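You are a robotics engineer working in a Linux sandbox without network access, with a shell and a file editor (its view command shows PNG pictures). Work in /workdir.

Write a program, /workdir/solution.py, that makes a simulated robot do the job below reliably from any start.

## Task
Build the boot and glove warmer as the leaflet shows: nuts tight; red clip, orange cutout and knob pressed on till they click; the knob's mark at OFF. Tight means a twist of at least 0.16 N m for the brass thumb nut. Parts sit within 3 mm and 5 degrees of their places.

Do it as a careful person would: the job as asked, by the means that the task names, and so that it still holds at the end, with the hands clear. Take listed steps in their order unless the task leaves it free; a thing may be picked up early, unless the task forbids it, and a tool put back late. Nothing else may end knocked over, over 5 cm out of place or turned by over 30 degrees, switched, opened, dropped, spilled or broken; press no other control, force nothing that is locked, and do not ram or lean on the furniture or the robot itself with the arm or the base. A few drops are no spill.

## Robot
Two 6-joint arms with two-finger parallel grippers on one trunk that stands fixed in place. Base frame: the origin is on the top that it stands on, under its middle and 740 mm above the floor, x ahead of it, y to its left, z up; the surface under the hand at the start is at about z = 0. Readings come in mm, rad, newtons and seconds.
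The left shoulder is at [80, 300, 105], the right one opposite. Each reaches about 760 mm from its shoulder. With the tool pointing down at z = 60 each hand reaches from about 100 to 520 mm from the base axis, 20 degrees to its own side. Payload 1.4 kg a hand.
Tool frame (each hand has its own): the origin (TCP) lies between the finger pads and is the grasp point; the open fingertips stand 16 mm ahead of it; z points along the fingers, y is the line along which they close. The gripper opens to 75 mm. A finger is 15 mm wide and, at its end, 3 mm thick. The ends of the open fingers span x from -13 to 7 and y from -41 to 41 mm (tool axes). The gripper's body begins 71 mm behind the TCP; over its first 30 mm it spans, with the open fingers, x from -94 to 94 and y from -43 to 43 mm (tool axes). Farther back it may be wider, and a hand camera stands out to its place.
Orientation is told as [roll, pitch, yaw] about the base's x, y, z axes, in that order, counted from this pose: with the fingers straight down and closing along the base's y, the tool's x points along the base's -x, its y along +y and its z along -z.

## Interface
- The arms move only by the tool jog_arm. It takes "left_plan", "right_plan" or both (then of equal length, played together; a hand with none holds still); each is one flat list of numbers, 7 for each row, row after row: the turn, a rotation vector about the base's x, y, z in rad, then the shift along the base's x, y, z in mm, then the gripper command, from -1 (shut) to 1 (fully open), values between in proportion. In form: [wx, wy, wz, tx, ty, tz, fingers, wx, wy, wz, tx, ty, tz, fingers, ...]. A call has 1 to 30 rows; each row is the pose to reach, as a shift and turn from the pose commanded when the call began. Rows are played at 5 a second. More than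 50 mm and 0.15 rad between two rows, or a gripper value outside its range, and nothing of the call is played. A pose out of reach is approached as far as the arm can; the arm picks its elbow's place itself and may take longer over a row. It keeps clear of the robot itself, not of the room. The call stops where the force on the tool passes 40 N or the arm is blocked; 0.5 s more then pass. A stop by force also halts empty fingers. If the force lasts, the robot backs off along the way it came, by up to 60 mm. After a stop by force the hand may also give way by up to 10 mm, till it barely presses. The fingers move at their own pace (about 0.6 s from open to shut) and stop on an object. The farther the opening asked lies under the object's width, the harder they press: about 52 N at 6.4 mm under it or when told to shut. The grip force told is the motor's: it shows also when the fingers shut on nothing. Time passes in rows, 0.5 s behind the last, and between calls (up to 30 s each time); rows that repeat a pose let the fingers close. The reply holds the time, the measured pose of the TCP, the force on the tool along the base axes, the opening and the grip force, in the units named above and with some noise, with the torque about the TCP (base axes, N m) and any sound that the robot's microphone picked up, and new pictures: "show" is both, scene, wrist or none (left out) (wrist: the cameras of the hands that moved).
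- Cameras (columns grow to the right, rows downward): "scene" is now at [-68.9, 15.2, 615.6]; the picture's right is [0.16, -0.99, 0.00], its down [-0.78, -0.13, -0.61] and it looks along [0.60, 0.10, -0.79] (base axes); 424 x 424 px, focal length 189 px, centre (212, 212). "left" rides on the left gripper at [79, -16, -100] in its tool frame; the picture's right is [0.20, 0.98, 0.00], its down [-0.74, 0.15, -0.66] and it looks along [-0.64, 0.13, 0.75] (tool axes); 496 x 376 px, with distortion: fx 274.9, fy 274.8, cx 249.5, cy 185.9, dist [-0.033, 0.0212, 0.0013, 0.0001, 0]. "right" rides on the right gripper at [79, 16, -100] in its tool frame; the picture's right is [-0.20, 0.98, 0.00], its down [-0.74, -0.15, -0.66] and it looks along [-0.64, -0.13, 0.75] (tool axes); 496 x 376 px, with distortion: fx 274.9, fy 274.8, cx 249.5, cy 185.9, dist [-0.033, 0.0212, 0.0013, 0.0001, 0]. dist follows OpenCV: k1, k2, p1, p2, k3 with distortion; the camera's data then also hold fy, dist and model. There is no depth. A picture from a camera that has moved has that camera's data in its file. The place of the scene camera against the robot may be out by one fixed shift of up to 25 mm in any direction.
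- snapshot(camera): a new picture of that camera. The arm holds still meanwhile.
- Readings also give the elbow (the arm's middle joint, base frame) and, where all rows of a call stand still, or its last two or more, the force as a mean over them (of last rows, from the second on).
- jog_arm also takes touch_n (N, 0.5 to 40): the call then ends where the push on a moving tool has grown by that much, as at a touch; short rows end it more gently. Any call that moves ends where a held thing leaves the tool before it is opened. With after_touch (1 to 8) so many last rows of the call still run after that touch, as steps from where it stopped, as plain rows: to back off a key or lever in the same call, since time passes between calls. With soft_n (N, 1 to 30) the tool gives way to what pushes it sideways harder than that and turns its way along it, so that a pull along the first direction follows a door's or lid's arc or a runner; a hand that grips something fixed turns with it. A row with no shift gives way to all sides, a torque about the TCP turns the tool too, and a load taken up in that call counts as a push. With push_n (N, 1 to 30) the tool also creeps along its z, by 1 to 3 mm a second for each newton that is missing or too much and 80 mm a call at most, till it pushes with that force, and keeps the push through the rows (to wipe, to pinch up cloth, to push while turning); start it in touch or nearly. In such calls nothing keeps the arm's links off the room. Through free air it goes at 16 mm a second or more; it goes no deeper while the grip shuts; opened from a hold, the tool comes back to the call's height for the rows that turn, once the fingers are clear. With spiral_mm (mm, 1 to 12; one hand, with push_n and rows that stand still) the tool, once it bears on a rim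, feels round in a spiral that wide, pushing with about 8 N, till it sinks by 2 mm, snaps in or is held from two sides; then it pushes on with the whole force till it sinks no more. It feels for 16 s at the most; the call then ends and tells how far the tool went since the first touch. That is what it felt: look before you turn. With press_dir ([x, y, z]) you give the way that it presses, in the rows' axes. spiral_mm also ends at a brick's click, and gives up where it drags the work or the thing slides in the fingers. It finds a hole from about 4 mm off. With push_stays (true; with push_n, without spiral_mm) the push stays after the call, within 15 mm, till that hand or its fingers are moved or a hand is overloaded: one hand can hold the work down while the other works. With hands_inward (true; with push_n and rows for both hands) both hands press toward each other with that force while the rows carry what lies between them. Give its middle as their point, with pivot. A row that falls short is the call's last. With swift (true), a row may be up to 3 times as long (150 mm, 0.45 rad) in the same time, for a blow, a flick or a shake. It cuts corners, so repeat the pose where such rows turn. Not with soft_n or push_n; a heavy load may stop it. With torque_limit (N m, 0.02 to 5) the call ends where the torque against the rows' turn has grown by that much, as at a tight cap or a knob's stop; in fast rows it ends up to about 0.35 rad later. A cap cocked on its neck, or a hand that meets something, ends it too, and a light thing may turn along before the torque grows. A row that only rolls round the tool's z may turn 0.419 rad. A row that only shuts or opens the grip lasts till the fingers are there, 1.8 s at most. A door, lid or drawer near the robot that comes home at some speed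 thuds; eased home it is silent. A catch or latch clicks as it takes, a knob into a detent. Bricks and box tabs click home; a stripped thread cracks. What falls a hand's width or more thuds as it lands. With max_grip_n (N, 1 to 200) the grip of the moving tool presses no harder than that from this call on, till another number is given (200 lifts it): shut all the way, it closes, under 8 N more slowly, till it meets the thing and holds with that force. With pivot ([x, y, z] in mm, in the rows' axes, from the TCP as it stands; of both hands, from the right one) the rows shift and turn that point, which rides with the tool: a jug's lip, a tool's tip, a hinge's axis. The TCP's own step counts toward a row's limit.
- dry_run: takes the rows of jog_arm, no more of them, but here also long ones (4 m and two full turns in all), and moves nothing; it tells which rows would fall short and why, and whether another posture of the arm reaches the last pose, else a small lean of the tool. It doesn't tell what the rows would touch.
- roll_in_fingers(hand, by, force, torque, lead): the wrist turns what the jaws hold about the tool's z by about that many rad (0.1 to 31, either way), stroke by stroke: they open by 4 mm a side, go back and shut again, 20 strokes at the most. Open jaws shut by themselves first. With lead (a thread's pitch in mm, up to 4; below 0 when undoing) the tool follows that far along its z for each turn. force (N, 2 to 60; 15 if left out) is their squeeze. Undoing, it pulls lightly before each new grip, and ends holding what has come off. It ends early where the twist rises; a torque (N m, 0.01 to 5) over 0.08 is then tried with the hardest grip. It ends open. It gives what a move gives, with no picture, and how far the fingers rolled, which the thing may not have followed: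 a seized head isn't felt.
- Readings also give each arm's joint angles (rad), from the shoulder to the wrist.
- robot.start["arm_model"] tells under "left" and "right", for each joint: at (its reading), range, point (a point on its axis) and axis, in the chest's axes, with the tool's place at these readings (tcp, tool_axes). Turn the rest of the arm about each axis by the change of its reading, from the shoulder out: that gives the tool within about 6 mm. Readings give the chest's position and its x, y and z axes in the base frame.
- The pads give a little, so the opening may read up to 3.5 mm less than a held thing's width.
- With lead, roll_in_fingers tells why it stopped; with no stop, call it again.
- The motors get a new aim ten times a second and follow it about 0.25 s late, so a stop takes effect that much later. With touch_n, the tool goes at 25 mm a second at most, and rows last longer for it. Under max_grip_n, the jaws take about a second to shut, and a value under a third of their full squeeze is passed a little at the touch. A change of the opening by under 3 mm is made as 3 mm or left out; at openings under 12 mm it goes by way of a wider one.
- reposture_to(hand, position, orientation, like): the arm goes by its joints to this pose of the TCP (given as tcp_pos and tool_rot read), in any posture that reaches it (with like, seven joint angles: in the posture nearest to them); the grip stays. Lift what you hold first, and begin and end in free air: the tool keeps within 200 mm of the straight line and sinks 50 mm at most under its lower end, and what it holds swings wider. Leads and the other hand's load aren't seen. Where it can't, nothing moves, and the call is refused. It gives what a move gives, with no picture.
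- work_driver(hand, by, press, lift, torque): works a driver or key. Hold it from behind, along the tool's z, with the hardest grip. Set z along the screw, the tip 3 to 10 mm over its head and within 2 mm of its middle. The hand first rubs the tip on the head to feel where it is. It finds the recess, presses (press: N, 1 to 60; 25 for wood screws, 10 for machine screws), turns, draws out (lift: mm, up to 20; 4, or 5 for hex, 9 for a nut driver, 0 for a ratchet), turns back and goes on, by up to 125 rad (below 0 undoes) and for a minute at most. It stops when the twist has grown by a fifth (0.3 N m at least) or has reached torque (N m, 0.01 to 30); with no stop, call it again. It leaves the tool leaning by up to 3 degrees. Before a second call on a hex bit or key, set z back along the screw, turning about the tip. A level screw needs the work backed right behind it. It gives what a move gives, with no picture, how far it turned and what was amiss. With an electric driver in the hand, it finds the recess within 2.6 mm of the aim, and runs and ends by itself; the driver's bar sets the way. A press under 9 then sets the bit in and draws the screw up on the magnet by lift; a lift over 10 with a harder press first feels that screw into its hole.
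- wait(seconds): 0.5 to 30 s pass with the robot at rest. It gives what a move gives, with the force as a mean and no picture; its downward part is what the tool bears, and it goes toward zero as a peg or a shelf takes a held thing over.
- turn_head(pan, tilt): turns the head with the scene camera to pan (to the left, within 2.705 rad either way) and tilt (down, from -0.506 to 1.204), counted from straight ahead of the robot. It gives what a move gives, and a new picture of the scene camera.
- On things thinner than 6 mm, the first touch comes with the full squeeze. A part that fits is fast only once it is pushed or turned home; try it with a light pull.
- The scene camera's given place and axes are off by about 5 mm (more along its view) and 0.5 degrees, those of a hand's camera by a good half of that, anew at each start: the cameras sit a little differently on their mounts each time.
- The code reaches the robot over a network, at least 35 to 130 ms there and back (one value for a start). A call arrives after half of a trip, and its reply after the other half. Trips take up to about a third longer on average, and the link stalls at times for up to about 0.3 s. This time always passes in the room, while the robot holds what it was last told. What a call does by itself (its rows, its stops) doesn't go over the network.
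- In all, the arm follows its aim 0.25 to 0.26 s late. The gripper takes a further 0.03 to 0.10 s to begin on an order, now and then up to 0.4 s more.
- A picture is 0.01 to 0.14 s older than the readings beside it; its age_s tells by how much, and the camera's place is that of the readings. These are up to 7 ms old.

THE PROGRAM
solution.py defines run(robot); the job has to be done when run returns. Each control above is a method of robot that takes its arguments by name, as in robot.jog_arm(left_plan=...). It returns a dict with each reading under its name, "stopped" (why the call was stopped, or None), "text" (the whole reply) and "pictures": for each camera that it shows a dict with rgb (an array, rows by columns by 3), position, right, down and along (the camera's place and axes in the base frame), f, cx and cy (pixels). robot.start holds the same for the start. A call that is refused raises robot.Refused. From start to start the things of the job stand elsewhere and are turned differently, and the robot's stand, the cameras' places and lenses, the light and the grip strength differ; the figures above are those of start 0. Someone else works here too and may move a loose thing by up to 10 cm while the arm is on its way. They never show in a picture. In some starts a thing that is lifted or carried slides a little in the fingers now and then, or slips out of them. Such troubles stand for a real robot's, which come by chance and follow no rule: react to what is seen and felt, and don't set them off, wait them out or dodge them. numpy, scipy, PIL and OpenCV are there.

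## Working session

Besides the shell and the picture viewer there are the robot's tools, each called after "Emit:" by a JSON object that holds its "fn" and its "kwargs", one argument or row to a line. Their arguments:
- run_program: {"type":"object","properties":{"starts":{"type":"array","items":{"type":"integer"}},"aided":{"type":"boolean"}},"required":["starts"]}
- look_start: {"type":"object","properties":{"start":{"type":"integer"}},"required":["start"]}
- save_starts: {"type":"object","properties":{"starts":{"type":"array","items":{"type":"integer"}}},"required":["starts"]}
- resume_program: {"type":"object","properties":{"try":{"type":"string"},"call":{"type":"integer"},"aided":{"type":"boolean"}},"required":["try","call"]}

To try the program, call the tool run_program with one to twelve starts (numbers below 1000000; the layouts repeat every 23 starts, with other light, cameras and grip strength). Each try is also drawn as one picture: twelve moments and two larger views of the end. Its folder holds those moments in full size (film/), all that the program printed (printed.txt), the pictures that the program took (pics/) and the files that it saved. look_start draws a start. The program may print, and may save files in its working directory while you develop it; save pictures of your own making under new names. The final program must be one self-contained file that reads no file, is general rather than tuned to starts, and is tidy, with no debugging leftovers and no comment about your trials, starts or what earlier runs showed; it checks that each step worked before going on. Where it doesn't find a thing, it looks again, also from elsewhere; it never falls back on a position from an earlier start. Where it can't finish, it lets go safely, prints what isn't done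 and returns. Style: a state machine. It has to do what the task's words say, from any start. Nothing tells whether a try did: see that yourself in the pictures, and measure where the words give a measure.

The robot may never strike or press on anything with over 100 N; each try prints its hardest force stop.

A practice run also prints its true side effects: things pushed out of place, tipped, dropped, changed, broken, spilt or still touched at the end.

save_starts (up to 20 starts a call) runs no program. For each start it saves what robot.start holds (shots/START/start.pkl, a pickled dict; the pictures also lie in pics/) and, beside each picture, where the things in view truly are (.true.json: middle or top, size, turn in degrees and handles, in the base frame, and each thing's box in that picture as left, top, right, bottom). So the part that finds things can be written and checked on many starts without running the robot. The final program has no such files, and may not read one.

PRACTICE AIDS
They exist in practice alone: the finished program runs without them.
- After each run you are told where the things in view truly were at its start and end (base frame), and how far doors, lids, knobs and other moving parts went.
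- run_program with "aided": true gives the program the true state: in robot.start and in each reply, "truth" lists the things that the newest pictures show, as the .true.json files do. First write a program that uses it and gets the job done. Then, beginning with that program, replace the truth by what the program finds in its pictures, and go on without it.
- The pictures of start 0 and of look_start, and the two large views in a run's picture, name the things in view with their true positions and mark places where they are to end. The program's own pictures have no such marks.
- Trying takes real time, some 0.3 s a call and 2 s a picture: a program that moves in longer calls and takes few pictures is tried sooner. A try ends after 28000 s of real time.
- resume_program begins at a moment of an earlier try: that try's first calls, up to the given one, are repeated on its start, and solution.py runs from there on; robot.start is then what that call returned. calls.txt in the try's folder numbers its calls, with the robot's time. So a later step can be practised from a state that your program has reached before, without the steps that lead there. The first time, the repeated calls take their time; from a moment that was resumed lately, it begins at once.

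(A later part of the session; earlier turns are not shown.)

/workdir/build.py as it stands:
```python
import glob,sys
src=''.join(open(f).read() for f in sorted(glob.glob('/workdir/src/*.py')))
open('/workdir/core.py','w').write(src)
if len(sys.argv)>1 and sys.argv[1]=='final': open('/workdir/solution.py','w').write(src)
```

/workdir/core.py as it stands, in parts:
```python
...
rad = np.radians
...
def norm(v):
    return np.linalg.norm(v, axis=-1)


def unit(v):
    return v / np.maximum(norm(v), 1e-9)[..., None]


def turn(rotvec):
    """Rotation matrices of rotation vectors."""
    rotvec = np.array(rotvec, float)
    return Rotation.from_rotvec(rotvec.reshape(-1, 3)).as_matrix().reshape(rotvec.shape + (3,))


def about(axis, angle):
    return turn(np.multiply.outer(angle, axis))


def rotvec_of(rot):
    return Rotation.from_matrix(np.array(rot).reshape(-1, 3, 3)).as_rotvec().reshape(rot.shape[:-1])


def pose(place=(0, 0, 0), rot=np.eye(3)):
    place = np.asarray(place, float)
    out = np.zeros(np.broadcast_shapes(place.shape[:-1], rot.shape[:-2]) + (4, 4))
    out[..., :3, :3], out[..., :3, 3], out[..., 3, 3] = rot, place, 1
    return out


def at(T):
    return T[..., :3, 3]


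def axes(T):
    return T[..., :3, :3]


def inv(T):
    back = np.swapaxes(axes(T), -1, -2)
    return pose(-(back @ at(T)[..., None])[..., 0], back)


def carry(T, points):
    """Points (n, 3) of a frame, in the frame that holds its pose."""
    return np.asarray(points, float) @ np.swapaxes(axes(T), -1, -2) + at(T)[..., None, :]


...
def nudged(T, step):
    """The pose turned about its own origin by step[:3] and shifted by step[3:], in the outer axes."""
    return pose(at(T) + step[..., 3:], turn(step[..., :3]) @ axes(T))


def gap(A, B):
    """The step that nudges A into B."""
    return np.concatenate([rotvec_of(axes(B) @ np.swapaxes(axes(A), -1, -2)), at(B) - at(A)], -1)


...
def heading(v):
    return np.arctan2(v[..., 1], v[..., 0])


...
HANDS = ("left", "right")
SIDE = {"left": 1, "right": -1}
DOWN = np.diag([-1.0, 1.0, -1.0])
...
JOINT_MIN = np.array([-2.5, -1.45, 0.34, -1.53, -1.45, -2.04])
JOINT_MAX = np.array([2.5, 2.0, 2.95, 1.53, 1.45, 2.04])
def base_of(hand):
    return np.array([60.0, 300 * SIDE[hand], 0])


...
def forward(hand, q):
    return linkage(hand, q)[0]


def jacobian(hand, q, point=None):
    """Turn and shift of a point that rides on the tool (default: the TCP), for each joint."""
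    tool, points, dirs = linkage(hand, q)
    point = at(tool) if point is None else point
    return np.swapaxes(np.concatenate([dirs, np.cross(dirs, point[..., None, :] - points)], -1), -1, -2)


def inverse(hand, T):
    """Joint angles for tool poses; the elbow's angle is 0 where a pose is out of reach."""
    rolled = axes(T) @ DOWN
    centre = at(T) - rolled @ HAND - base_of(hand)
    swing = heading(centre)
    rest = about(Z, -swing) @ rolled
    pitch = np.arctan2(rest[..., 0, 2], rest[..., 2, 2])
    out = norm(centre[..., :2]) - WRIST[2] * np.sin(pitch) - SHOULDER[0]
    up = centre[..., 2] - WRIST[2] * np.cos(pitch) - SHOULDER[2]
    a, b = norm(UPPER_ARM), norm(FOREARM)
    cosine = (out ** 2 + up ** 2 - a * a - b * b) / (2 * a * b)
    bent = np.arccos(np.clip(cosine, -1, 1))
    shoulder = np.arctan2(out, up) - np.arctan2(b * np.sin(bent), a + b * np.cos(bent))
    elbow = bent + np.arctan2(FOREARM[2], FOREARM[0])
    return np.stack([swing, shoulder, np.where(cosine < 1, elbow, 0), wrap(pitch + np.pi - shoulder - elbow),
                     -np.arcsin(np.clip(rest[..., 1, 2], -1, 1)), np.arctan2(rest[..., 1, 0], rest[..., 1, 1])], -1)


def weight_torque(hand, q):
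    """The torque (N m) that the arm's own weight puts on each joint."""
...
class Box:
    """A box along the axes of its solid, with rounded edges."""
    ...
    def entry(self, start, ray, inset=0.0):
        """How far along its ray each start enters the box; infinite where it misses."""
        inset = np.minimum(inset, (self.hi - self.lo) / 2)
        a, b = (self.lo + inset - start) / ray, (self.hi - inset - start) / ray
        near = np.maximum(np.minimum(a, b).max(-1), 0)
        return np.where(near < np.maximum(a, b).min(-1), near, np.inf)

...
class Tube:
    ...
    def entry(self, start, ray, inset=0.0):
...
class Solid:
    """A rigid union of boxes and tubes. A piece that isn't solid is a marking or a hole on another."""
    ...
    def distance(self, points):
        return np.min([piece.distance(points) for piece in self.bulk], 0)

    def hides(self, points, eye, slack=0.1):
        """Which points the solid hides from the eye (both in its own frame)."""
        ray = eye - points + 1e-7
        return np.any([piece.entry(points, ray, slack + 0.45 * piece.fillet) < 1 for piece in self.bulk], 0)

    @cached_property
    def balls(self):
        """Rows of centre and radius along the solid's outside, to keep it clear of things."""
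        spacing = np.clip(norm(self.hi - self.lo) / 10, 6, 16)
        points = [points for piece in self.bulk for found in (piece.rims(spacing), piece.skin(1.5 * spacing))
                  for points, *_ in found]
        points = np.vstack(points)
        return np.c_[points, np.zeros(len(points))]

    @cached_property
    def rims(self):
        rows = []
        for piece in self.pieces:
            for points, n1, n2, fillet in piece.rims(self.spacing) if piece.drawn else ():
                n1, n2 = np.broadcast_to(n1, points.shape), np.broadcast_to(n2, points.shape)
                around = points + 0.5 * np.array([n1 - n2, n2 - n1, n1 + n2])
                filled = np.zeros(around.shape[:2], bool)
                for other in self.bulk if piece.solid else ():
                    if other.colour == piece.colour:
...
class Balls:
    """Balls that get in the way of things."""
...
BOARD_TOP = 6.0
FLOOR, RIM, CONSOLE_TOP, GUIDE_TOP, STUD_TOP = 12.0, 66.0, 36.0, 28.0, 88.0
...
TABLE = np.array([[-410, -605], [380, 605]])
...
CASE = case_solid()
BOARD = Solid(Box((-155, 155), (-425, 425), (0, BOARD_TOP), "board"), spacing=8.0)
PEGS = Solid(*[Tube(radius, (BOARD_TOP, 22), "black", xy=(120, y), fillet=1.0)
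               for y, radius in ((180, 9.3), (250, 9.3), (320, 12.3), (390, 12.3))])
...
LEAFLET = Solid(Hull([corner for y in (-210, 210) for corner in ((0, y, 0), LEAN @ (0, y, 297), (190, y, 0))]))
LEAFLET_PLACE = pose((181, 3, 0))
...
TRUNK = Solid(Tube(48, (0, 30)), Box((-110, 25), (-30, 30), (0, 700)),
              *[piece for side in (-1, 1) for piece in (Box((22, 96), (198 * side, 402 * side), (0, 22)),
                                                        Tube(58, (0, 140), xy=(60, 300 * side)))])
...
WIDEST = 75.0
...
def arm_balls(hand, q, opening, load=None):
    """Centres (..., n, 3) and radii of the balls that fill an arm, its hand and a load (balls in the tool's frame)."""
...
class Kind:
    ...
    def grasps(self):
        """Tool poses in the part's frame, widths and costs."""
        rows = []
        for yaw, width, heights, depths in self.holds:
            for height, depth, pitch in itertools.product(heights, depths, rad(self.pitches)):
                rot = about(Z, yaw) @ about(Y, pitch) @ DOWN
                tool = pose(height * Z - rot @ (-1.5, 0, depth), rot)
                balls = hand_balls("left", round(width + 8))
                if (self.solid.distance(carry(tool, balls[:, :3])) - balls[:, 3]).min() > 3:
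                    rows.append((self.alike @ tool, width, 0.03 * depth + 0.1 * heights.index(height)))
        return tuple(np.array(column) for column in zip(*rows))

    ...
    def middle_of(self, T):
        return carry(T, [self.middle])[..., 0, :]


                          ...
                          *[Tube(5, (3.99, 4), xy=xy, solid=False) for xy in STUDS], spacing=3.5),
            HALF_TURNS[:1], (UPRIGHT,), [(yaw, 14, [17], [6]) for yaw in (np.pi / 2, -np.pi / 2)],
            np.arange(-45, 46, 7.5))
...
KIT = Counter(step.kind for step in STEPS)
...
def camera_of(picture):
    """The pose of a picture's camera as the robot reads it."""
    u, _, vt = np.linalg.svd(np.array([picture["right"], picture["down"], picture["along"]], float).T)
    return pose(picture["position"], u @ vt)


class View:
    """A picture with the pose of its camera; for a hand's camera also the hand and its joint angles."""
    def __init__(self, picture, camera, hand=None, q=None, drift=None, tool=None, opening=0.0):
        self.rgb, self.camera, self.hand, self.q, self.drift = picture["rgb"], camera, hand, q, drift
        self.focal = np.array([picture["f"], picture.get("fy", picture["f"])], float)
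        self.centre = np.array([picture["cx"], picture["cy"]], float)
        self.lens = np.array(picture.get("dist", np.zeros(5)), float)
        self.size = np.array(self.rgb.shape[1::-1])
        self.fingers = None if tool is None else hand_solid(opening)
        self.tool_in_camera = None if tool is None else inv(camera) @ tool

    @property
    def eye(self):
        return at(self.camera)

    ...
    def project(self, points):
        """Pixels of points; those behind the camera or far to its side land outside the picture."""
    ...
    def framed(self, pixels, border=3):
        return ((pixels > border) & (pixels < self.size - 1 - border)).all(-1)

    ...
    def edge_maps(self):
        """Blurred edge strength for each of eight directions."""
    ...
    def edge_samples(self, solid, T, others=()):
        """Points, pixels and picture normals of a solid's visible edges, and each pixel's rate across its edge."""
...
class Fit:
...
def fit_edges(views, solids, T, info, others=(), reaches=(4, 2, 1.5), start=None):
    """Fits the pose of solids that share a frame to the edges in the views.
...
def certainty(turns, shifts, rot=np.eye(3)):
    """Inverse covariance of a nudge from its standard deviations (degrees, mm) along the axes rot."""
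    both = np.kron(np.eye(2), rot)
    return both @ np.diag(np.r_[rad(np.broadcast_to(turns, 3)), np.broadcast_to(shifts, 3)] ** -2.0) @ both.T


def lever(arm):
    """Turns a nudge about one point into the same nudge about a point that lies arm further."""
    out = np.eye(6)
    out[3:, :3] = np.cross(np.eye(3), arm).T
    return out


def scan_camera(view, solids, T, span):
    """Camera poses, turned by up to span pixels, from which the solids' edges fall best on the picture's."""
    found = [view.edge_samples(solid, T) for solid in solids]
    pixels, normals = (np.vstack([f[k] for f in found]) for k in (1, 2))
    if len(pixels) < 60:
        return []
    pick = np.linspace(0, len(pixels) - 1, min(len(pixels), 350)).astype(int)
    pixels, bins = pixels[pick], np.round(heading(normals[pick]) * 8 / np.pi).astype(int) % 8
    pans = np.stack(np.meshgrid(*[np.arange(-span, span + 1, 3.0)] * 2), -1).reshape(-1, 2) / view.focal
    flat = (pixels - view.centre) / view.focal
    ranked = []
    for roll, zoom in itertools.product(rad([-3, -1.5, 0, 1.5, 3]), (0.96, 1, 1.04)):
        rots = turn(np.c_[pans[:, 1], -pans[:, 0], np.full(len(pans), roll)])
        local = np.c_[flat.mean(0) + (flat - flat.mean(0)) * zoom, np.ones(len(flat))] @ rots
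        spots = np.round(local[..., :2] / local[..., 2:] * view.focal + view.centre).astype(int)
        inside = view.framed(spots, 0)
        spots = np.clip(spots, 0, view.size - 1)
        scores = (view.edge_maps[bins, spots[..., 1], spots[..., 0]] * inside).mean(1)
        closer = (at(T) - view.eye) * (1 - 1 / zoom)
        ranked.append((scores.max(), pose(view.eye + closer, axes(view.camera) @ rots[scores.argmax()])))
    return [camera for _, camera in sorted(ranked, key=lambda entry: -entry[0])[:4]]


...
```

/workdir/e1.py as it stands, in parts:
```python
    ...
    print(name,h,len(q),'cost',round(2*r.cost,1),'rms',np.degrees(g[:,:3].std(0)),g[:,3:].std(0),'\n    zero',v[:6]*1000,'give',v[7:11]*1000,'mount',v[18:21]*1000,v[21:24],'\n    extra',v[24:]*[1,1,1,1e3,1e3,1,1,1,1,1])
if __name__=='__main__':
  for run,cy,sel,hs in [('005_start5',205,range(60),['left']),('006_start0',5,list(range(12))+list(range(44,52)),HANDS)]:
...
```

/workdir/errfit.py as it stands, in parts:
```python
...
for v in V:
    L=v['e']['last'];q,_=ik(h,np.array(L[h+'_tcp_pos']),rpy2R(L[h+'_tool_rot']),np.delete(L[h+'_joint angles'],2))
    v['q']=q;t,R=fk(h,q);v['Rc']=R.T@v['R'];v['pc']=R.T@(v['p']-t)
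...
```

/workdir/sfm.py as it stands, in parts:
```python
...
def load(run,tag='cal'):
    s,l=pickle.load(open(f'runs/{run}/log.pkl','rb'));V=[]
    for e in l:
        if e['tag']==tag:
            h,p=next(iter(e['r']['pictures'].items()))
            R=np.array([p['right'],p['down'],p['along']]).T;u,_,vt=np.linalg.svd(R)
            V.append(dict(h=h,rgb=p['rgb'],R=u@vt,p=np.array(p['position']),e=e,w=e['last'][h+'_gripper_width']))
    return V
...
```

```bash
cd /workdir && python3 - <<'E'
s=open('/workdir/src/c_models.py').read()
s=s.replace("- balls[:, 3]).min() > 3:","- balls[:, 3]).min() > 2:").replace("(yaw, 14, [17], [6])","(yaw, 14, [19], [6])")
open('/workdir/src/c_models.py','w').write(s)
s=open('/workdir/src/d_view.py').read()
i=s.index('def scan_camera')
s=s[:i]+'''def scan_camera(view, solids, span):
    """Camera poses, turned by up to span pixels, from which the fixtures' edges fall best on the picture's."""
    found = [view.edge_samples(solid, np.eye(4)) for solid in solids]
    pixels, normals = (np.vstack([f[k] for f in found]) for k in (1, 2))
    if len(pixels) < 60:
        return []
    pick = np.linspace(0, len(pixels) - 1, min(len(pixels), 350)).astype(int)
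    pixels, bins = pixels[pick], np.round(heading(normals[pick]) * 8 / np.pi).astype(int) % 8
    pans = np.stack(np.meshgrid(*[np.arange(-span, span + 1, 3.0)] * 2), -1).reshape(-1, 2) / view.focal
    flat = (pixels - view.centre) / view.focal
    ranked = []
    for roll, zoom in itertools.product(rad([-4, -2, 0, 2, 4]), (0.94, 1, 1.06)):
        rots = turn(np.c_[pans[:, 1], -pans[:, 0], np.full(len(pans), roll)])
        local = np.c_[flat.mean(0) + (flat - flat.mean(0)) * zoom, np.ones(len(flat))] @ rots
        spots = np.round(local[..., :2] / local[..., 2:] * view.focal + view.centre).astype(int)
        inside = view.framed(spots, 0)
        spots = np.clip(spots, 0, view.size - 1)
        scores = (view.edge_maps[bins, spots[..., 1], spots[..., 0]] * inside).mean(1)
        ranked.append((scores.max(), pose(view.eye / zoom, axes(view.camera) @ rots[scores.argmax()])))
    return [camera for _, camera in sorted(ranked, key=lambda entry: -entry[0])[:5]]


# ---------------------------------------------------------------- self-calibration

class Calibration:
    """Where the tools and cameras truly are in the case's frame, learnt from the pictures of the case and board.

    For each arm: the joints' zero errors, their give under the arm's weight, their play, the camera's mount and
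    the arm's footing. The last three unknowns are the case's heading and place in the base frame.
    """
    ARM_MEAN = np.r_[np.zeros(6), [0, 8e-4, 0.001, 0.0065, 0.007, 0], [0.0022, 2e-4, 0, 8e-4, 8e-4, 8e-4], np.zeros(12)]
    ARM_SPREAD = np.r_[[0.01, 0.01, 0.012, 0.04, 0.03, 0.03], [1e-6, 3e-4, 3e-4, 0.002, 0.002, 1e-6],
                       [7e-4, 3e-4, 3e-4, 5e-4, 5e-4, 5e-4], [0.005] * 3, [2.0] * 3, [0.01, 0.01, 1e-6, 7, 7, 3]]
    UNMODELLED = np.diag(np.r_[rad([0.08] * 3), [0.35] * 3] ** 2)

    def __init__(self, mounts, case):
        self.mounts, self.sightings = mounts, []
        self.prior = np.r_[self.ARM_MEAN, self.ARM_MEAN, heading(axes(case) @ X), at(case)[:2]]
        self.spread = np.r_[self.ARM_SPREAD, self.ARM_SPREAD, 0.03, 20, 20]
        self.values, self.covariance = self.prior.copy(), np.diag(self.spread ** 2)

    def _own(self, hand, values):
        start = 30 * HANDS.index(hand)
        return np.split((self.values if values is None else values)[..., start:start + 30], 5, -1)

    def base(self, values=None):
        """The robot's base frame."""
        values = self.values if values is None else values
        return inv(pose(values[..., -2:] @ np.eye(2, 3), about(Z, values[..., -3])))

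    def footing(self, hand, values=None):
        """The frame in which an arm's kinematics hold."""
        return self.base(values) @ nudged(pose(base_of(hand)), self._own(hand, values)[4]) @ pose(-base_of(hand))

    def bend(self, hand, q, drift=0.0, values=None):
        """What to add to read joint angles to get the true ones; drift is the way that each last moved."""
        zero, give, play = self._own(hand, values)[:3]
        return zero + give * weight_torque(hand, q) - play * drift

    def mount(self, hand, values=None):
        error = self._own(hand, values)[3]
        return self.mounts[hand] @ pose(error[..., 3:], turn(error[..., :3]))

    def tool(self, hand, q, drift=0.0, values=None):
        return self.footing(hand, values) @ forward(hand, q + self.bend(hand, q, drift, values))

    def camera(self, hand, q, drift=0.0, values=None):
        return self.tool(hand, q, drift, values) @ self.mount(hand, values)

    def _rates(self, hand, q, drift):
        """The cameras' poses, and how their nudges follow the unknowns."""
        steps = 1e-3 * self.spread
        seen = self.camera(hand, q, drift, (self.values + np.r_[np.zeros((1, len(steps))), np.diag(steps)])[:, None])
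        return seen[0], np.moveaxis(gap(seen[:1], seen[1:]), 0, -1) / steps

    def doubt(self, view):
        """Covariance of the nudge of the view's camera."""
        rates = self._rates(view.hand, view.q[None], view.drift[None])[1][0]
        return rates @ self.covariance @ rates.T + self.UNMODELLED

    def slack(self, view):
        """By how many pixels things may lie off where the view expects them."""
        doubt = self.doubt(view)
        return view.focal[0] * np.sqrt(np.trace(doubt[:3, :3]) + np.trace(doubt[3:, 3:]) / 300 ** 2)

    def sight(self, view, solids, others=()):
        """Finds the view's camera from solids that lie in the case's frame. Gives a Fit of the camera."""
        expected, slack, to_case = view.camera, self.slack(view), lever(-view.eye)
        info = np.linalg.inv(4 * to_case @ self.doubt(view) @ to_case.T)
        starts = scan_camera(view, solids, min(66, 3 * np.ceil(slack))) if slack > 4 else [expected]
        fits = []
        for start in starts:
            moved = expected @ inv(start)
            fits.append(fit_edges([view], solids, np.eye(4), info, [(s, moved @ T) for s, T in others],
                                  (7, 4, 2.5, 1.5) if slack > 4 else (4, 2, 1.5), moved))
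        if not fits:
            return Fit(expected, np.zeros((6, 6)), 0.0, 0)
        best = max(fits, key=lambda fit: fit.support)
        return Fit(inv(best.T) @ expected, to_case.T @ best.info @ to_case, best.support, best.count)

    def learn(self, view, fit):
        """Adds a sighting and solves for the unknowns again."""
        info = np.linalg.inv(np.linalg.inv(fit.info / 4 + 1e-6 * np.eye(6)) + self.UNMODELLED)
        self.sightings.append((view.hand, view.q, view.drift, fit.T, info))
        for _ in range(2 if len(self.sightings) < 20 else 1):
            normal, pull = np.diag(self.spread ** -2), (self.prior - self.values) / self.spread ** 2
            for hand in HANDS:
                own = [sighting[1:] for sighting in self.sightings if sighting[0] == hand]
                if own:
                    q, drift, seen, info = (np.array(column) for column in zip(*own))
                    expected, rates = self._rates(hand, q, drift)
                    miss = gap(expected, seen)
                    trust = info / (1 + np.einsum("ni,nij,nj->n", miss, info, miss) / 40)[:, None, None] ** 0.5
                    weighted = np.einsum("nik,nij->nkj", rates, trust)
                    normal = normal + np.einsum("nkj,njl->kl", weighted, rates)
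                    pull = pull + np.einsum("nkj,nj->k", weighted, miss)
            self.covariance = np.linalg.inv(normal)
            self.values = self.values + self.covariance @ pull
'''
open('/workdir/src/d_view.py','w').write(s)
E
cat > src/e_detect.py <<'E'


# ---------------------------------------------------------------- finding the case

def find_case(view):
    """The case's pose in the base frame from the head's picture, by the dark board on the pale table; or None."""
    cell, corner, shape = 5.0, np.array([-200.0, -1000.0]), (220, 400)
    ground = np.dstack([*(np.indices(shape) * cell + corner[:, None, None]), np.full(shape, BOARD_TOP)])
    pixels = view.project(ground).astype(np.float32)
    red, green, blue = np.moveaxis(np.log(cv2.remap(view.rgb, pixels, None, cv2.INTER_LINEAR) + 4.0), -1, 0)
    near = (np.abs(ground[..., 0] - 250) < 250) & (np.abs(ground[..., 1]) < 400)
    table = near & (green > np.percentile(green[near], 45)) & (red - blue > np.percentile((red - blue)[near], 45))
    shade, redness, warmth = (m - np.median(m[table]) for m in (green, red - green, green - blue))
    wood = (np.abs(shade) < 0.3) & (np.abs(redness) < 0.07) & (np.abs(warmth) < 0.1)
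    board = (shade < -0.35) & (shade > -1.4) & (redness > 0.1) & (warmth < 0.05)
    evidence = (board.astype(np.float32) - wood) * view.framed(pixels)
    offsets = np.dstack(np.indices((201, 201)) - 100) * cell
    best = (0.2, None)
    for yaw in rad(np.arange(-60, 61, 2)):
        beyond = (np.abs(offsets @ about(Z, yaw)[:2, :2]) - BOARD.hi[:2]).max(-1)
        template = np.where(np.abs(beyond) < 50, -np.sign(beyond), 0).astype(np.float32)
        scores = cv2.filter2D(evidence, -1, template / np.abs(template).sum(), borderType=cv2.BORDER_CONSTANT)
        if scores.max() > best[0]:
            spot = corner + cell * np.array(np.unravel_index(scores.argmax(), shape))
            best = scores.max(), pose(np.r_[spot, 0], about(Z, yaw))
    return best[1]
E
python3 build.py; python3 - <<'E'
import time,pickle
from core import *
np.set_printoptions(precision=1,suppress=True,linewidth=190)
for k in KIT:
    t=time.time();g=k.grasps;print(k.name,g[0].shape,len(k.solid.balls),round(time.time()-t,2))
for s in range(40):
    d=pickle.load(open(f'shots/{s}/start.pkl','rb'));p=d['pictures']['scene'];v=View(p,camera_of(p));t=time.time()
    T=find_case(v);f=fit_edges([v],[CASE,BOARD],T,certainty([.6,.6,2],[15,15,15]),reaches=(5,3,2,1.5))
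    print(s,at(T),np.degrees(heading(T[:,0])).round(1),at(f.T),np.degrees(rotvec_of(axes(f.T))),round(f.support,2),round(time.time()-t,2))
E
```

```text
orange cutout (333, 24, 4, 4) 54 0.02
fan wheel (148, 24, 4, 4) 387 0.02
heater (370, 4, 4, 4) 164 0.02
red clip (148, 24, 4, 4) 42 0.01
dust filter (370, 4, 4, 4) 156 0.02
charcoal filter (370, 4, 4, 4) 156 0.02
deck (22, 1, 4, 4) 572 0.01
knob (456, 1, 4, 4) 76 0.03
thumb nut (74, 24, 4, 4) 163 0.01
short pipe (222, 48, 4, 4) 100 0.01
long pipe (191, 48, 4, 4) 91 0.01
yellow nozzle (148, 24, 4, 4) 102 0.01
blue nozzle (148, 24, 4, 4) 101 0.01
0 [355.   5.   0.] 0.0 [354.1   4.8   3. ] [0.2 0.5 0.3] 0.73 0.63
1 [350. 195.   0.] 0.0 [341.8 198.   10. ] [0.3 0.3 1. ] 0.73 0.58
2 [365.  65.   0.] 0.0 [360.8  68.8  13. ] [0.8 0.8 0.1] 0.7 0.58
3 [355. 120.   0.] 0.0 [349.2 122.2  13.4] [0.5 0.7 0. ] 0.75 0.52
4 [ 350. -210.    0.] 0.0 [ 348.8 -211.3    1.2] [-0.1  0.4 -0.2] 0.73 0.54
5 [345. 190.   0.] 0.0 [332.6 197.7  19.2] [1.  0.7 0.7] 0.69 0.48
6 [355. 220.   0.] 0.0 [350.8 221.8  11.6] [0.6 1.  0.3] 0.72 0.57
7 [345. 190.   0.] 0.0 [340.1 192.   11.7] [0.5 0.5 0.2] 0.68 0.5
8 [330. 215.   0.] 0.0 [326.9 216.2   9.2] [ 0.6  1.9 -0.1] 0.68 0.54
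9 [305.  25.   0.] 0.0 [298.3  37.3  19.6] [-0.1 -0.3 -0. ] 0.7 0.54
10 [335. 205.   0.] 0.0 [328.7 208.9  15.3] [0.5 1.2 0.2] 0.69 0.55
11 [335. 200.   0.] 0.0 [326.8 207.1  12. ] [-0.5 -0.1  0.4] 0.71 0.53
12 [350. 185.   0.] 0.0 [346.1 185.5  10.7] [ 0.4  0.  -0.4] 0.72 0.55
13 [350. 185.   0.] 0.0 [344.4 189.8  16.1] [-0.3 -0.4 -0.6] 0.72 0.49
14 [305. 165.   0.] 0.0 [302.4 166.8   5.9] [0.2 0.6 0.4] 0.69 0.55
15 [335. 220.   0.] 0.0 [333.2 217.4   5.1] [0.4 0.3 0.3] 0.71 0.54
16 [345. 220.   0.] 0.0 [339.5 222.2  15.1] [0.  0.3 0.2] 0.72 0.54
17 [375. 200.   0.] 0.0 [364.3 208.7  20.6] [ 0.4 -0.2 -0.2] 0.68 0.49
18 [285.  85.   0.] 0.0 [280.5  97.2  15.4] [-0.2 -0.1 -0. ] 0.73 0.54
19 [335. 100.   0.] 0.0 [328.9 104.2  15.4] [ 0.7  0.7 -0.1] 0.71 0.51
20 [365. 195.   0.] 0.0 [361.  194.1   7.8] [ 0.2 -0.2 -0.3] 0.72 0.55
21 [ 355. -175.    0.] 0.0 [ 341.2 -182.2   19.3] [-0.3 -0.3  0.4] 0.71 0.49
22 [345. 220.   0.] 0.0 [344.2 216.7   6.9] [ 0.2  0.2 -0.4] 0.71 0.55
23 [350.   5.   0.] 0.0 [340.2   6.3  15.5] [0.9 1.3 0.5] 0.71 0.54
24 [355. 180.   0.] 0.0 [348.1 185.5  19.1] [ 0.3  0.  -0.1] 0.72 0.54
25 [335.  40.   0.] 0.0 [333.4  43.5   5.9] [-0.1  0.4 -0.3] 0.7 0.56
26 [350.  90.   0.] 0.0 [343.4  94.6  17.9] [ 0.3  0.8 -0.1] 0.72 0.54
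27 [ 345. -180.    0.] 0.0 [ 335.6 -182.1   12.9] [-0.3  0.1 -0.3] 0.69 0.55
28 [340. 190.   0.] 0.0 [336.4 196.6   7. ] [ 0.2  0.3 -0.1] 0.71 0.5
29 [345. 185.   0.] 0.0 [341.5 190.1  11.8] [0.4 0.4 0. ] 0.72 0.54
30 [350. 225.   0.] 0.0 [343.9 224.1   9.2] [ 0.1  0.2 -0.1] 0.7 0.49
31 [345. 190.   0.] 0.0 [343.5 191.3   7.3] [0.1 0.8 0.1] 0.68 0.56
32 [295.  70.   0.] 0.0 [292.   72.2   8.9] [ 0.5  0.2 -0.1] 0.7 0.55
33 [360. 220.   0.] 0.0 [353.5 224.1  13.6] [ 0.3  0.4 -0.7] 0.69 0.56
34 [340. 200.   0.] 0.0 [334.6 202.7  10.1] [1.2 1.2 0.4] 0.7 0.52
35 [355. 220.   0.] 0.0 [351.  224.2  12.4] [0.5 0.4 0.1] 0.68 0.56
36 [355. 195.   0.] 0.0 [350.9 193.9  10.4] [ 0.1 -0.2  0.1] 0.72 0.52
37 [300. 170.   0.] 0.0 [303.5 167.7  -2.2] [ 0.4  0.7 -0.2] 0.74 0.56
38 [340. 220.   0.] 0.0 [338.  221.6  10.9] [ 0.4  0.4 -0.6] 0.7 0.54
39 [355. 210.   0.] 0.0 [351.8 214.   10.9] [ 0.2 -0.  -0. ] 0.69 0.58
```

```bash
cd /workdir && cat > src/f_bench.py <<'E'


# ---------------------------------------------------------------- the arms and the room they have

HERE = np.eye(4)
STIFFNESS = np.array([80, 80, 80, 10, 10, 10]) * 1000.0


class Arm:
    """An arm's readings, what it was last told, and its geometry in the case's frame."""

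    def __init__(self, hand, reading):
        self.hand, self.cal, self.q = hand, None, None
        self.drift, self.bias = np.zeros(6), np.zeros(6)
        self.read(reading)
        self.aim, self.adrift, self.asked = self.q, True, WIDEST
        self.part, self.hold = None, None
        picture = reading["pictures"][hand]
        self.mount = inv(forward(hand, self.q)) @ camera_of(picture)
        self.lens = View(picture, HERE, tool=inv(self.mount), opening=WIDEST)

    def read(self, reading):
        tool = Rotation.from_euler("xyz", reading[f"{self.hand}_tool_rot"]).as_matrix() @ DOWN
        q = inverse(self.hand, pose(reading[f"{self.hand}_tcp_pos"], tool))
        if self.q is not None:
            self.drift = np.clip(self.drift + (q - self.q) / 0.004, -1, 1)
        self.q, self.opening = q, reading[f"{self.hand}_gripper_width"]
        self.force = np.array(reading[f"{self.hand}_force"], float)

    @property
    def tool(self):
        return self.cal.tool(self.hand, self.q, self.drift)

    @property
    def load(self):
        """The balls of the held part, in the tool's frame."""
        return None if self.part is None else riding(self.part.kind, self.hold)

    def tool_at(self, q):
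        return self.cal.tool(self.hand, q)

    def joints(self, tool):
        """The readings at which the tool truly has these poses."""
        q = inverse(self.hand, inv(self.cal.footing(self.hand)) @ tool)
        return q - self.cal.bend(self.hand, q)

    def balls(self, q, opening, load=None):
        centres, radii = arm_balls(self.hand, q + self.cal.bend(self.hand, q), opening, load)
        return carry(self.cal.footing(self.hand), centres), radii

    def giving(self, q, force, point):
        """What to add to the joints' aim so that a point on the tool pushes with this force."""
        back = inv(self.cal.footing(self.hand))
        rates = jacobian(self.hand, q + self.cal.bend(self.hand, q), carry(back, [point])[0])
        return (axes(back) @ force) @ rates[3:] / STIFFNESS


def riding(kind, hold):
    """A part's balls in the frame in which it has the pose hold."""
    return np.c_[carry(hold, kind.solid.balls[:, :3]), kind.solid.balls[:, 3]]


def leeway(q):
    """How far joint angles are from the nearest end of a joint's range."""
    return np.minimum(q - JOINT_MIN, JOINT_MAX - q).min(-1)


def clearance(centres, radii, things, cap=30.0):
    """For each set of balls, its least distance from the table and the (solid, pose) pairs, up to cap."""
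    least = np.minimum((centres[..., 2] - radii).min(-1), cap)
    lo, hi = (centres - radii[:, None]).min(1) - cap, (centres + radii[:, None]).max(1) + cap
    for solid, T in things:
        corners = carry(T, solid.corners)
        near = np.flatnonzero((lo < corners.max(0)).all(1) & (hi > corners.min(0)).all(1) & (least > 0))
        if len(near):
            local = carry(inv(T), centres[near])
            reach = radii + least[near, None]
            sets, balls = np.nonzero(np.maximum(solid.lo - local, local - solid.hi).max(-1) < reach)
            if len(sets):
                np.minimum.at(least, near[sets], solid.distance(local[sets, balls]) - radii[balls])
    return least


@dataclass(eq=False)
class Part:
    kind: Kind
    T: np.ndarray
    step: Step = None

    @property
    def middle(self):
        return self.kind.middle_of(self.T)


UNSEEN = Solid(Box(*TABLE.T, (0, 160)))
ROOM = Solid(Box((TABLE[1, 0] + 10, 900), (-1200, 1200), (0, 900)), Box((-900, 900), (720, 1200), (0, 900)),
             Box((-900, 900), (-760, -1200), (0, 900)))


class Bench:
    """What stands on the table, as far as it is known."""

    def __init__(self, cal, arms):
        self.cal, self.arms = cal, arms
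        self.parts, self.leaflet, self.surveyed = [], LEAFLET_PLACE, False

    def standing(self, without=()):
        """The fixtures and the parts that no hand holds, as (solid, pose) pairs."""
        held = [arm.part for arm in self.arms]
        return [(CASE, HERE), (BOARD, HERE), (PEGS, HERE), (LEAFLET, self.leaflet)] + [
            (part.kind.solid, part.T) for part in self.parts if part not in without and part not in held]

    def obstacles(self, arm=None, without=()):
        """All that may be in a hand's way; for a given arm also the other arm."""
        things = self.standing(without) + [(TRUNK, self.cal.base()), (ROOM, HERE)]
        for other in self.arms if arm else ():
            if other is not arm:
                things.append((Solid(Balls(*other.balls(other.q, other.opening))), HERE))
        return things + ([] if self.surveyed else [(UNSEEN, HERE)])


# ---------------------------------------------------------------- routes through free air

JOINT_REACH = np.array([350, 380, 380, 230, 180, 110])


class Router:
    """Finds short ways in joint space that keep an arm, and what it holds, clear of things."""
    MARGIN = 16.0

    def __init__(self, arm, things, rng):
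        self.arm, self.things, self.rng = arm, things, rng

    def room(self, q):
        return clearance(*self.arm.balls(q, self.arm.opening, self.arm.load), self.things, self.MARGIN + 2)

    def route(self, start, goal):
        """The waypoints after start, or None. Near a tight start or goal the margin is eased."""
        ends = np.array([start, goal])
        tight = np.minimum(self.room(ends) - 0.5, self.MARGIN)

        def free(q):
            away = norm((q[:, None] - ends) * JOINT_REACH)
            return self.room(q) >= np.minimum((tight + 0.15 * np.maximum(away - 15, 0)).min(1), self.MARGIN)

        def linked(a, b):
            count = int(norm((b - a) * JOINT_REACH) / 12) + 2
            q = np.linspace(a, b, count)
            return free(q[count // 4::max(1, count // 4)]).all() and free(q).all()

        if linked(start, goal):
            return [goal]
        for count, spread in ((70, 0.6), (160, 1.0), (300, 1.6)):
            shares = np.clip(self.rng.uniform(-0.4, 1.4, (4 * count, 1)), 0, 1)
            noise = self.rng.normal(0, [0.2, 0.4, 0.4, 0.4, 0.2, 0.3], (4 * count, 6)) - [0, 0.2, 0.1, 0.1, 0, 0]
            nodes = start + shares * (goal - start) + noise * spread * self.rng.uniform(0.15, 1, shares.shape)
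            nodes = nodes[leeway(nodes) > 0.02]
            nodes = np.vstack([ends, nodes[free(nodes)][:count]])
            lengths = norm((nodes[:, None] - nodes) * JOINT_REACH) + 30
            known = set()
            for _ in range(4 * count):
                before = dijkstra(lengths, indices=1, return_predecessors=True)[1]
                if before[0] < 0:
                    break
                path = [0]
                while path[-1] != 1:
                    path.append(before[path[-1]])
                for a, b in zip(path, path[1:]):
                    if (a, b) not in known and not linked(nodes[a], nodes[b]):
                        lengths[a, b] = lengths[b, a] = 0
                        break
                    known.add((a, b))
                else:
                    return list(nodes[path[1:]])
        return None
E
cat > src/h_rig.py <<'E'


# ---------------------------------------------------------------- driving the robot

class Setback(Exception):
    """Something didn't go as planned; the state machine looks again and decides anew."""


SHAKE = np.array([0.7, 1, -1, 1, 1, 1])


class Rig:
    """The robot's calls, in joint angles and in the case's frame."""

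    def __init__(self, robot):
        self.robot, self.rng = robot, np.random.default_rng(0)
        self.arms = [Arm(hand, robot.start) for hand in HANDS]
        self.cal = self.bench = None
        self.heard = ""

    def anchor(self, case):
        """Sets up the case's frame from its rough pose in the base frame."""
        self.cal = Calibration({arm.hand: arm.mount for arm in self.arms}, case)
        self.bench = Bench(self.cal, self.arms)
        for arm in self.arms:
            arm.cal = self.cal

    def take(self, reply):
        for arm in self.arms:
            arm.read(reply)
        self.heard += reply["text"]
        return reply

    def jog(self, arm, rows, **options):
        """Plays rows of joint angles."""
        rows = np.clip(rows, JOINT_MIN - 0.03, JOINT_MAX + 0.03)
        for first in range(0, len(rows), 22):
            batch = rows[first:first + 22]
            steps = gap(forward(arm.hand, arm.aim), forward(arm.hand, batch))
            plan = np.c_[steps, np.full(len(batch), 2 * arm.asked / WIDEST - 1)]
            reply = self.take(self.robot.jog_arm(**{f"{arm.hand}_plan": plan.ravel().tolist()}, **options))
            arm.aim = batch[-1]
            if reply["stopped"] or "out of reach" in reply["text"]:
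                arm.aim, arm.adrift = arm.q, True
                raise Setback(f"the {arm.hand} arm was stopped: {reply['stopped'] or 'out of reach'}")

    def resync(self, arm):
        """Makes the commanded pose known again, which a stop or a call of the robot's own leaves in doubt."""
        tool = forward(arm.hand, arm.aim)
        turned = Rotation.from_matrix(axes(tool) @ DOWN).as_euler("xyz")
        self.take(self.robot.reposture_to(hand=arm.hand, position=at(tool).tolist(), orientation=turned.tolist()))
        arm.adrift = False

    @staticmethod
    def paced(arm, path, pace):
        """Rows along a finely sampled path that start and end gently, about pace mm apart at the fastest."""
        steps = gap(forward(arm.hand, path[:-1]), forward(arm.hand, path[1:]))
        way = np.r_[0, np.cumsum(np.maximum(norm(steps[:, 3:]) / pace, norm(steps[:, :3]) / min(0.13, pace / 250)))]
        count = int(np.ceil(way[-1] + min(1.0, way[-1])))
        speeds = np.minimum(1, 0.5 + np.minimum(np.arange(count), np.arange(count)[::-1]))
        marks = way[-1] * np.cumsum(speeds) / max(speeds.sum(), 1e-9)
        return np.array([np.interp(marks, way, column) for column in path.T]).T if count else path[-1:]

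    def travel(self, arm, goal, pace=42.0):
        """Goes through free air to these joint angles."""
        if arm.adrift:
            self.resync(arm)
        route = Router(arm, self.bench.obstacles(arm), self.rng).route(arm.aim, goal)
        if route is None:
            raise Setback(f"no free way for the {arm.hand} arm")
        legs = zip([arm.aim] + route, route)
        self.jog(arm, np.vstack([self.paced(arm, np.linspace(a, b, 30), pace) for a, b in legs] + [goal]))

    def look(self, arm, learn=True):
        """Takes a picture with a hand's camera and learns from the fixtures in it. Gives the view, truly placed."""
        picture = self.robot.snapshot(camera=arm.hand)["pictures"][arm.hand]
        tool = arm.tool
        view = View(picture, tool @ self.cal.mount(arm.hand), arm.hand, arm.q, arm.drift, tool, arm.opening)
        others = [(part.kind.solid, tool @ arm.hold if part is arm.part else part.T) for part in self.bench.parts]
        view.sighting = fit = self.cal.sight(view, [CASE, BOARD], others)
        if learn and fit.support > 0.5 and fit.count > (200 if self.cal.slack(view) > 4 else 40):
            self.cal.learn(view, fit)
            view.camera = fit.T if fit.count > 400 else self.cal.camera(arm.hand, arm.q, arm.drift)
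        return view


# ---------------------------------------------------------------- choosing where to look from

BULK = Solid(Box((-80, 80), (-130, 130), (0, RIM)))


def viewpoints(arm, things, rng, count=5000, lowest=90):
    """Random joint angles at which the empty hand is well clear of things and its camera looks down."""
    q = rng.uniform([-1.7, -0.9, 0.6, -0.6, -0.7, -1.95], [1.7, 1.0, 2.4, 1.48, 0.7, 1.95], (4 * count, 6))
    tool = forward(arm.hand, q)
    q = q[(tool[:, 2, 3] > lowest) & (tool[:, 2, 3] < 380) & (tool[:, 2, 2] < -0.45)][:count]
    ahead = at(forward(arm.hand, q)) - base_of(arm.hand)
    return q[(ahead[:, 0] > 20) & (norm(ahead[:, :2]) > 130)]


def sight_quality(arm, q, points, blockers=()):
    """How well each point shows from each set of joint angles, from 0 to 1."""
    cameras = arm.cal.camera(arm.hand, q)
    local = carry(inv(cameras), points)
    pixels = arm.lens.project(local)
    spots = np.clip(pixels, 0, arm.lens.size - 1).astype(int) // 4
    seen = arm.lens.framed(pixels, 12) & arm.lens.open_to_view[spots[..., 1], spots[..., 0]]
    sight = at(cameras)[:, None] - points + 1e-7
    for solid, T in blockers:
        rays, starts = sight[seen] @ axes(T), np.broadcast_to(carry(inv(T), points), sight.shape)[seen]
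        seen[seen] = ~np.any([piece.entry(starts, rays, 1.0) < 1 for piece in solid.bulk], 0)
    distance = norm(sight)
    return seen * np.clip((750 - distance) / 400, 0, 1) * np.clip(sight[..., 2] / distance / 0.35 - 1, 0, 1)
E
python3 - <<'E'
s=open('/workdir/src/d_view.py').read()
s=s.replace('''    @cached_property
    def slopes(self):''','''    @cached_property
    def open_to_view(self):
        """For each block of 4 x 4 pixels, whether it is well clear of the hand."""
        pixels = 4.0 * np.dstack(np.indices(self.size[::-1] // 4 + 1)[::-1])
        back = inv(self.tool)
        hidden = self.fingers.hides(carry(back, self.eye + 400 * self.rays(pixels).reshape(-1, 3)),
                                    carry(back, [self.eye])[0], -4.0)
        return ~hidden.reshape(pixels.shape[:2])

    @cached_property
    def slopes(self):''')
s=s.replace("        self.tool_in_camera = None if tool is None else inv(camera) @ tool\n","        self.tool_in_camera = None if tool is None else inv(camera) @ tool\n        self.sighting = None\n")
open('/workdir/src/d_view.py','w').write(s)
E
cat > src/k_job.py <<'E'


# ---------------------------------------------------------------- the job

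CELLS = np.array(list(itertools.product(range(-280, 341, 40), range(-560, 561, 40), [15.0])))
CASE_MARKS = np.array(list(itertools.product((-110, -40, 70), (-110, -40, 40, 110), [40.0])))


class Job:
    def __init__(self, robot):
        self.rig, self.views = Rig(robot), []

    def rise(self, arm):
        """Lifts a hand from its start, high above all that may stand on the table."""
        start = forward(arm.hand, arm.aim)
        outward = unit((at(start) - base_of(arm.hand)) * [1, 1, 0])
        first = np.r_[np.cross(outward, Z) * rad(20), 85 * Z - 10 * outward]
        second = np.r_[np.cross(outward, Z) * rad(30), (235 - at(start)[2]) * Z - 70 * outward]
        path = nudged(start, np.vstack([np.linspace(0 * first, first, 12), np.linspace(first, second, 12)]))
        self.rig.resync(arm)
        self.rig.jog(arm, self.rig.paced(arm, inverse(arm.hand, path), 30))

    def park(self, arm):
        self.rig.travel(arm, np.array([0.6 * SIDE[arm.hand], -0.6, 1.6, 1.4, 0, 0]))

    def peer(self, arm, points, wants, blockers=()):
        """Takes the view that shows most of what is wanted. Gives the view and how well it shows each point."""
        rig = self.rig
        things = rig.bench.obstacles(arm)
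        q = viewpoints(arm, things, rig.rng, 1500)
        wanted = wants > 0
        worth = sight_quality(arm, q, points[wanted], blockers) @ wants[wanted]
        worth *= 1 - np.minimum(norm((q - arm.aim) * JOINT_REACH) / 3000, 0.5)
        for own in rig.cal.sightings[-8:] if not rig.bench.surveyed else ():
            if own[0] == arm.hand:
                worth *= np.clip(norm(q - own[1]) / 1.2, 0.3, 1)
        best = np.argsort(-worth)[:250]
        best = best[clearance(*arm.balls(q[best], WIDEST), things) > 22]
        if not len(best) or worth[best[0]] < 0.5:
            return None, 0.0
        rig.travel(arm, q[best[0]])
        view = rig.look(arm)
        self.views.append(view)
        return view, sight_quality(arm, q[best[:1]], points, blockers)[0]

    def survey(self):
        rig = self.rig
        blockers = [(BULK, HERE), (LEAFLET, rig.bench.leaflet)]
        wants = np.where(clearance(CELLS[:, None], np.zeros(1), blockers + [(TRUNK, rig.cal.base())]) > 1, 1.0, 0)
        wants *= np.where(np.abs(CELLS[:, 0] - 60) < 240, 1, 0.5)
        for arm in rig.arms:
            distance = np.array([norm(CELLS[:, :2] - at(rig.cal.footing(a.hand) @ pose(base_of(a.hand)))[:2])
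                                 for a in (arm, *rig.arms)])
            own = distance[0] < distance.min(0) + 120
            for _ in range(4):
                view, _ = self.peer(arm, CASE_MARKS, np.ones(len(CASE_MARKS)))
                if view:
                    wants *= 0.5 ** sight_quality(arm, view.q[None], CELLS, blockers)[0]
            for _ in range(12):
                view, shown = self.peer(arm, CELLS, wants * own, blockers)
                gain = (wants * own * shown).sum()
                wants *= 0.3 ** shown
                print(arm.hand, round(gain, 1), round((wants * own).sum(), 1))
                if gain < 3:
                    break
            self.park(arm)
E
cat > harness.py <<'E'
"""Development only: records the calls and the views of a try."""
import pickle,time,numpy as np
np.set_printoptions(precision=2,suppress=True,linewidth=190)
class Tap:
    def __init__(s,robot): s._r=robot;s.start=robot.start;s.Refused=robot.Refused;s.log=[];s.truth={};s.note(robot.start)
    def note(s,r):
        for t in r.get('truth') or []:
            old=s.truth.setdefault(t['name'],[])
            old[:]=[o for o in old if np.linalg.norm(np.subtract(o['centre'],t['centre']))>12]+[t]
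    def __getattr__(s,n):
        def f(**k):
            t=time.time();r=getattr(s._r,n)(**k);s.note(r);s.log.append((n,k,r,time.time()-t));return r
        return f
def slim(v): return dict(rgb=v.rgb,f=v.focal[0],fy=v.focal[1],cx=v.centre[0],cy=v.centre[1],dist=v.lens,camera=v.camera,hand=v.hand,q=v.q,drift=v.drift,tool=v.tool,opening=v.opening,support=v.sighting.support,count=v.sighting.count)
E
sed -i 's/        self.fingers = None if tool is None else hand_solid(opening)/        self.opening, self.fingers = opening, None if tool is None else hand_solid(opening)/' src/d_view.py
cat > solution.py <<'E'
import sys,os
sys.path.insert(0,'/workdir')
from core import *
from harness import *
def run(robot):
    robot=Tap(robot);job=Job(robot);rig=job.rig;t=time.time()
    try:
        p=robot.start['pictures']['scene'];rig.anchor(find_case(View(p,camera_of(p))))
        for arm in rig.arms: job.rise(arm)
        print(robot.log[0][2]['text'])
        for arm in rig.arms: job.park(arm)
        job.survey()
    finally:
        for v in job.views: print(v.hand,round(v.sighting.support,2),v.sighting.count,v.eye)
        print(rig.cal.values[-3:],time.time()-t,sum(l[3] for l in robot.log))
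        for k in(0,30): print((rig.cal.values[k:k+30]*np.r_[[1000]*21,1,1,1,[1000]*3,1,1,1]).reshape(5,6).round(1).tolist())
        pickle.dump(dict(views=[slim(v) for v in job.views],cal=rig.cal.values,mounts=rig.cal.mounts,truth=robot.truth),open('survey.pkl','wb'))
E
python3 build.py
cat > fake.py <<'E'
"""A kinematic stand-in for the robot, to catch plain errors offline."""
import pickle,numpy as np,sys
from core import *
class Fake:
    class Refused(Exception): pass
    def __init__(s,n):
        s.start=pickle.load(open(f'/workdir/shots/{n}/start.pkl','rb'));s.T={h:pose(s.start[h+'_tcp_pos'],Rotation.from_euler('xyz',s.start[h+'_tool_rot']).as_matrix()@DOWN) for h in HANDS};s.w={h:75. for h in HANDS};s.clock=0
    def reply(s):
        r=dict(stopped=None,text='',clock=s.clock)
        for h in HANDS: r.update({h+'_tcp_pos':at(s.T[h]),h+'_tool_rot':Rotation.from_matrix(axes(s.T[h])@DOWN).as_euler('xyz'),h+'_gripper_width':s.w[h],h+'_force':[0,0,0]})
        return r
    def jog_arm(s,**k):
        for h in HANDS:
            if h+'_plan' in k:
                P=np.reshape(k[h+'_plan'],(-1,7));assert len(P)<=30;T=np.concatenate([s.T[h][None],nudged(s.T[h],P[:,:6])]);g=gap(T[:-1],T[1:])
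                assert norm(g[:,:3]).max()<.15 and norm(g[:,3:]).max()<50,g
                s.T[h]=T[-1];s.w[h]=(P[-1,6]+1)*37.5;s.clock+=len(P)*.2+.6
        return s.reply()
    def reposture_to(s,hand,position,orientation): return s.reply()
    def snapshot(s,camera): p=dict(s.start['pictures'][camera]);p['rgb']=p['rgb']*0;return dict(pictures={camera:p})
if __name__=='__main__':
    import os,solution;os.chdir('/tmp');f=Fake(int(sys.argv[1]));solution.run(f);print(f.clock)
E
python3 fake.py 1
```

```text
left 65.3 132.9
left 34.9 105.3
left 22.8 88.9
left 21.3 72.6
left 15.2 60.4
left 14.2 49.1
left 11.6 40.1
left 8.9 33.4
left 7.9 27.6
left 5.8 22.8
left 5.5 18.7
left 4.3 15.3
right 37.5 39.3
right 25.0 20.8
right 9.7 13.4
right 5.1 9.4
right 3.7 6.7
right 1.8 5.2
left 0.0 1358 [-61.84 -24.19 430.18]
left 0.0 1086 [-180.22 -157.96  292.36]
left 0.0 1597 [-178.46 -134.44  343.6 ]
left 0.0 1612 [-230.15 -130.45  341.57]
left 0.0 219 [-63.5  287.37 413.73]
left 0.0 63 [ 67.39 185.77 316.29]
left 0.0 151 [-118.35  335.65  334.55]
left 0.0 453 [-71.22 320.37 332.83]
left 0.0 417 [-124.77 -193.13  400.51]
left 0.0 985 [-156.52  -92.35  405.29]
left 0.0 0 [120.5  172.59 341.5 ]
left 0.0 0 [-145.63  396.76  331.66]
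left 0.0 1000 [-141.06 -104.45  349.96]
left 0.0 1425 [-80.02 151.3  406.55]
left 0.0 438 [-110.26  325.49  344.52]
left 0.0 705 [-15.55 -89.89 369.06]
right 0.0 1571 [-173.85  -92.86  350.83]
right 0.0 1570 [-228.79 -132.35  303.77]
right 0.0 1715 [-258.   -180.92  404.62]
right 0.0 1569 [-223.16 -138.47  347.18]
right 0.0 73 [-103.43 -399.08  353.06]
right 0.0 0 [  36.05 -329.45  327.21]
right 0.0 60 [ -25.1  -324.9   362.12]
right 0.0 90 [ -70.98 -336.81  403.43]
right 0.0 98 [  31.38 -476.55  337.09]
right 0.0 0 [  63.2  -393.45  415.75]
[  0. 350. 195.] 22.867944717407227 0.012004852294921875
[[0.0, 0.0, 0.0, 0.0, 0.0, 0.0], [0.0, 0.8, 1.0, 6.5, 7.0, 0.0], [2.2, 0.2, 0.0, 0.8, 0.8, 0.8], [0.0, 0.0, 0.0, 0.0, 0.0, 0.0], [0.0, 0.0, 0.0, 0.0, 0.0, 0.0]]
[[0.0, 0.0, 0.0, 0.0, 0.0, 0.0], [0.0, 0.8, 1.0, 6.5, 7.0, 0.0], [2.2, 0.2, 0.0, 0.8, 0.8, 0.8], [0.0, 0.0, 0.0, 0.0, 0.0, 0.0], [0.0, 0.0, 0.0, 0.0, 0.0, 0.0]]
107.60000000000001
```

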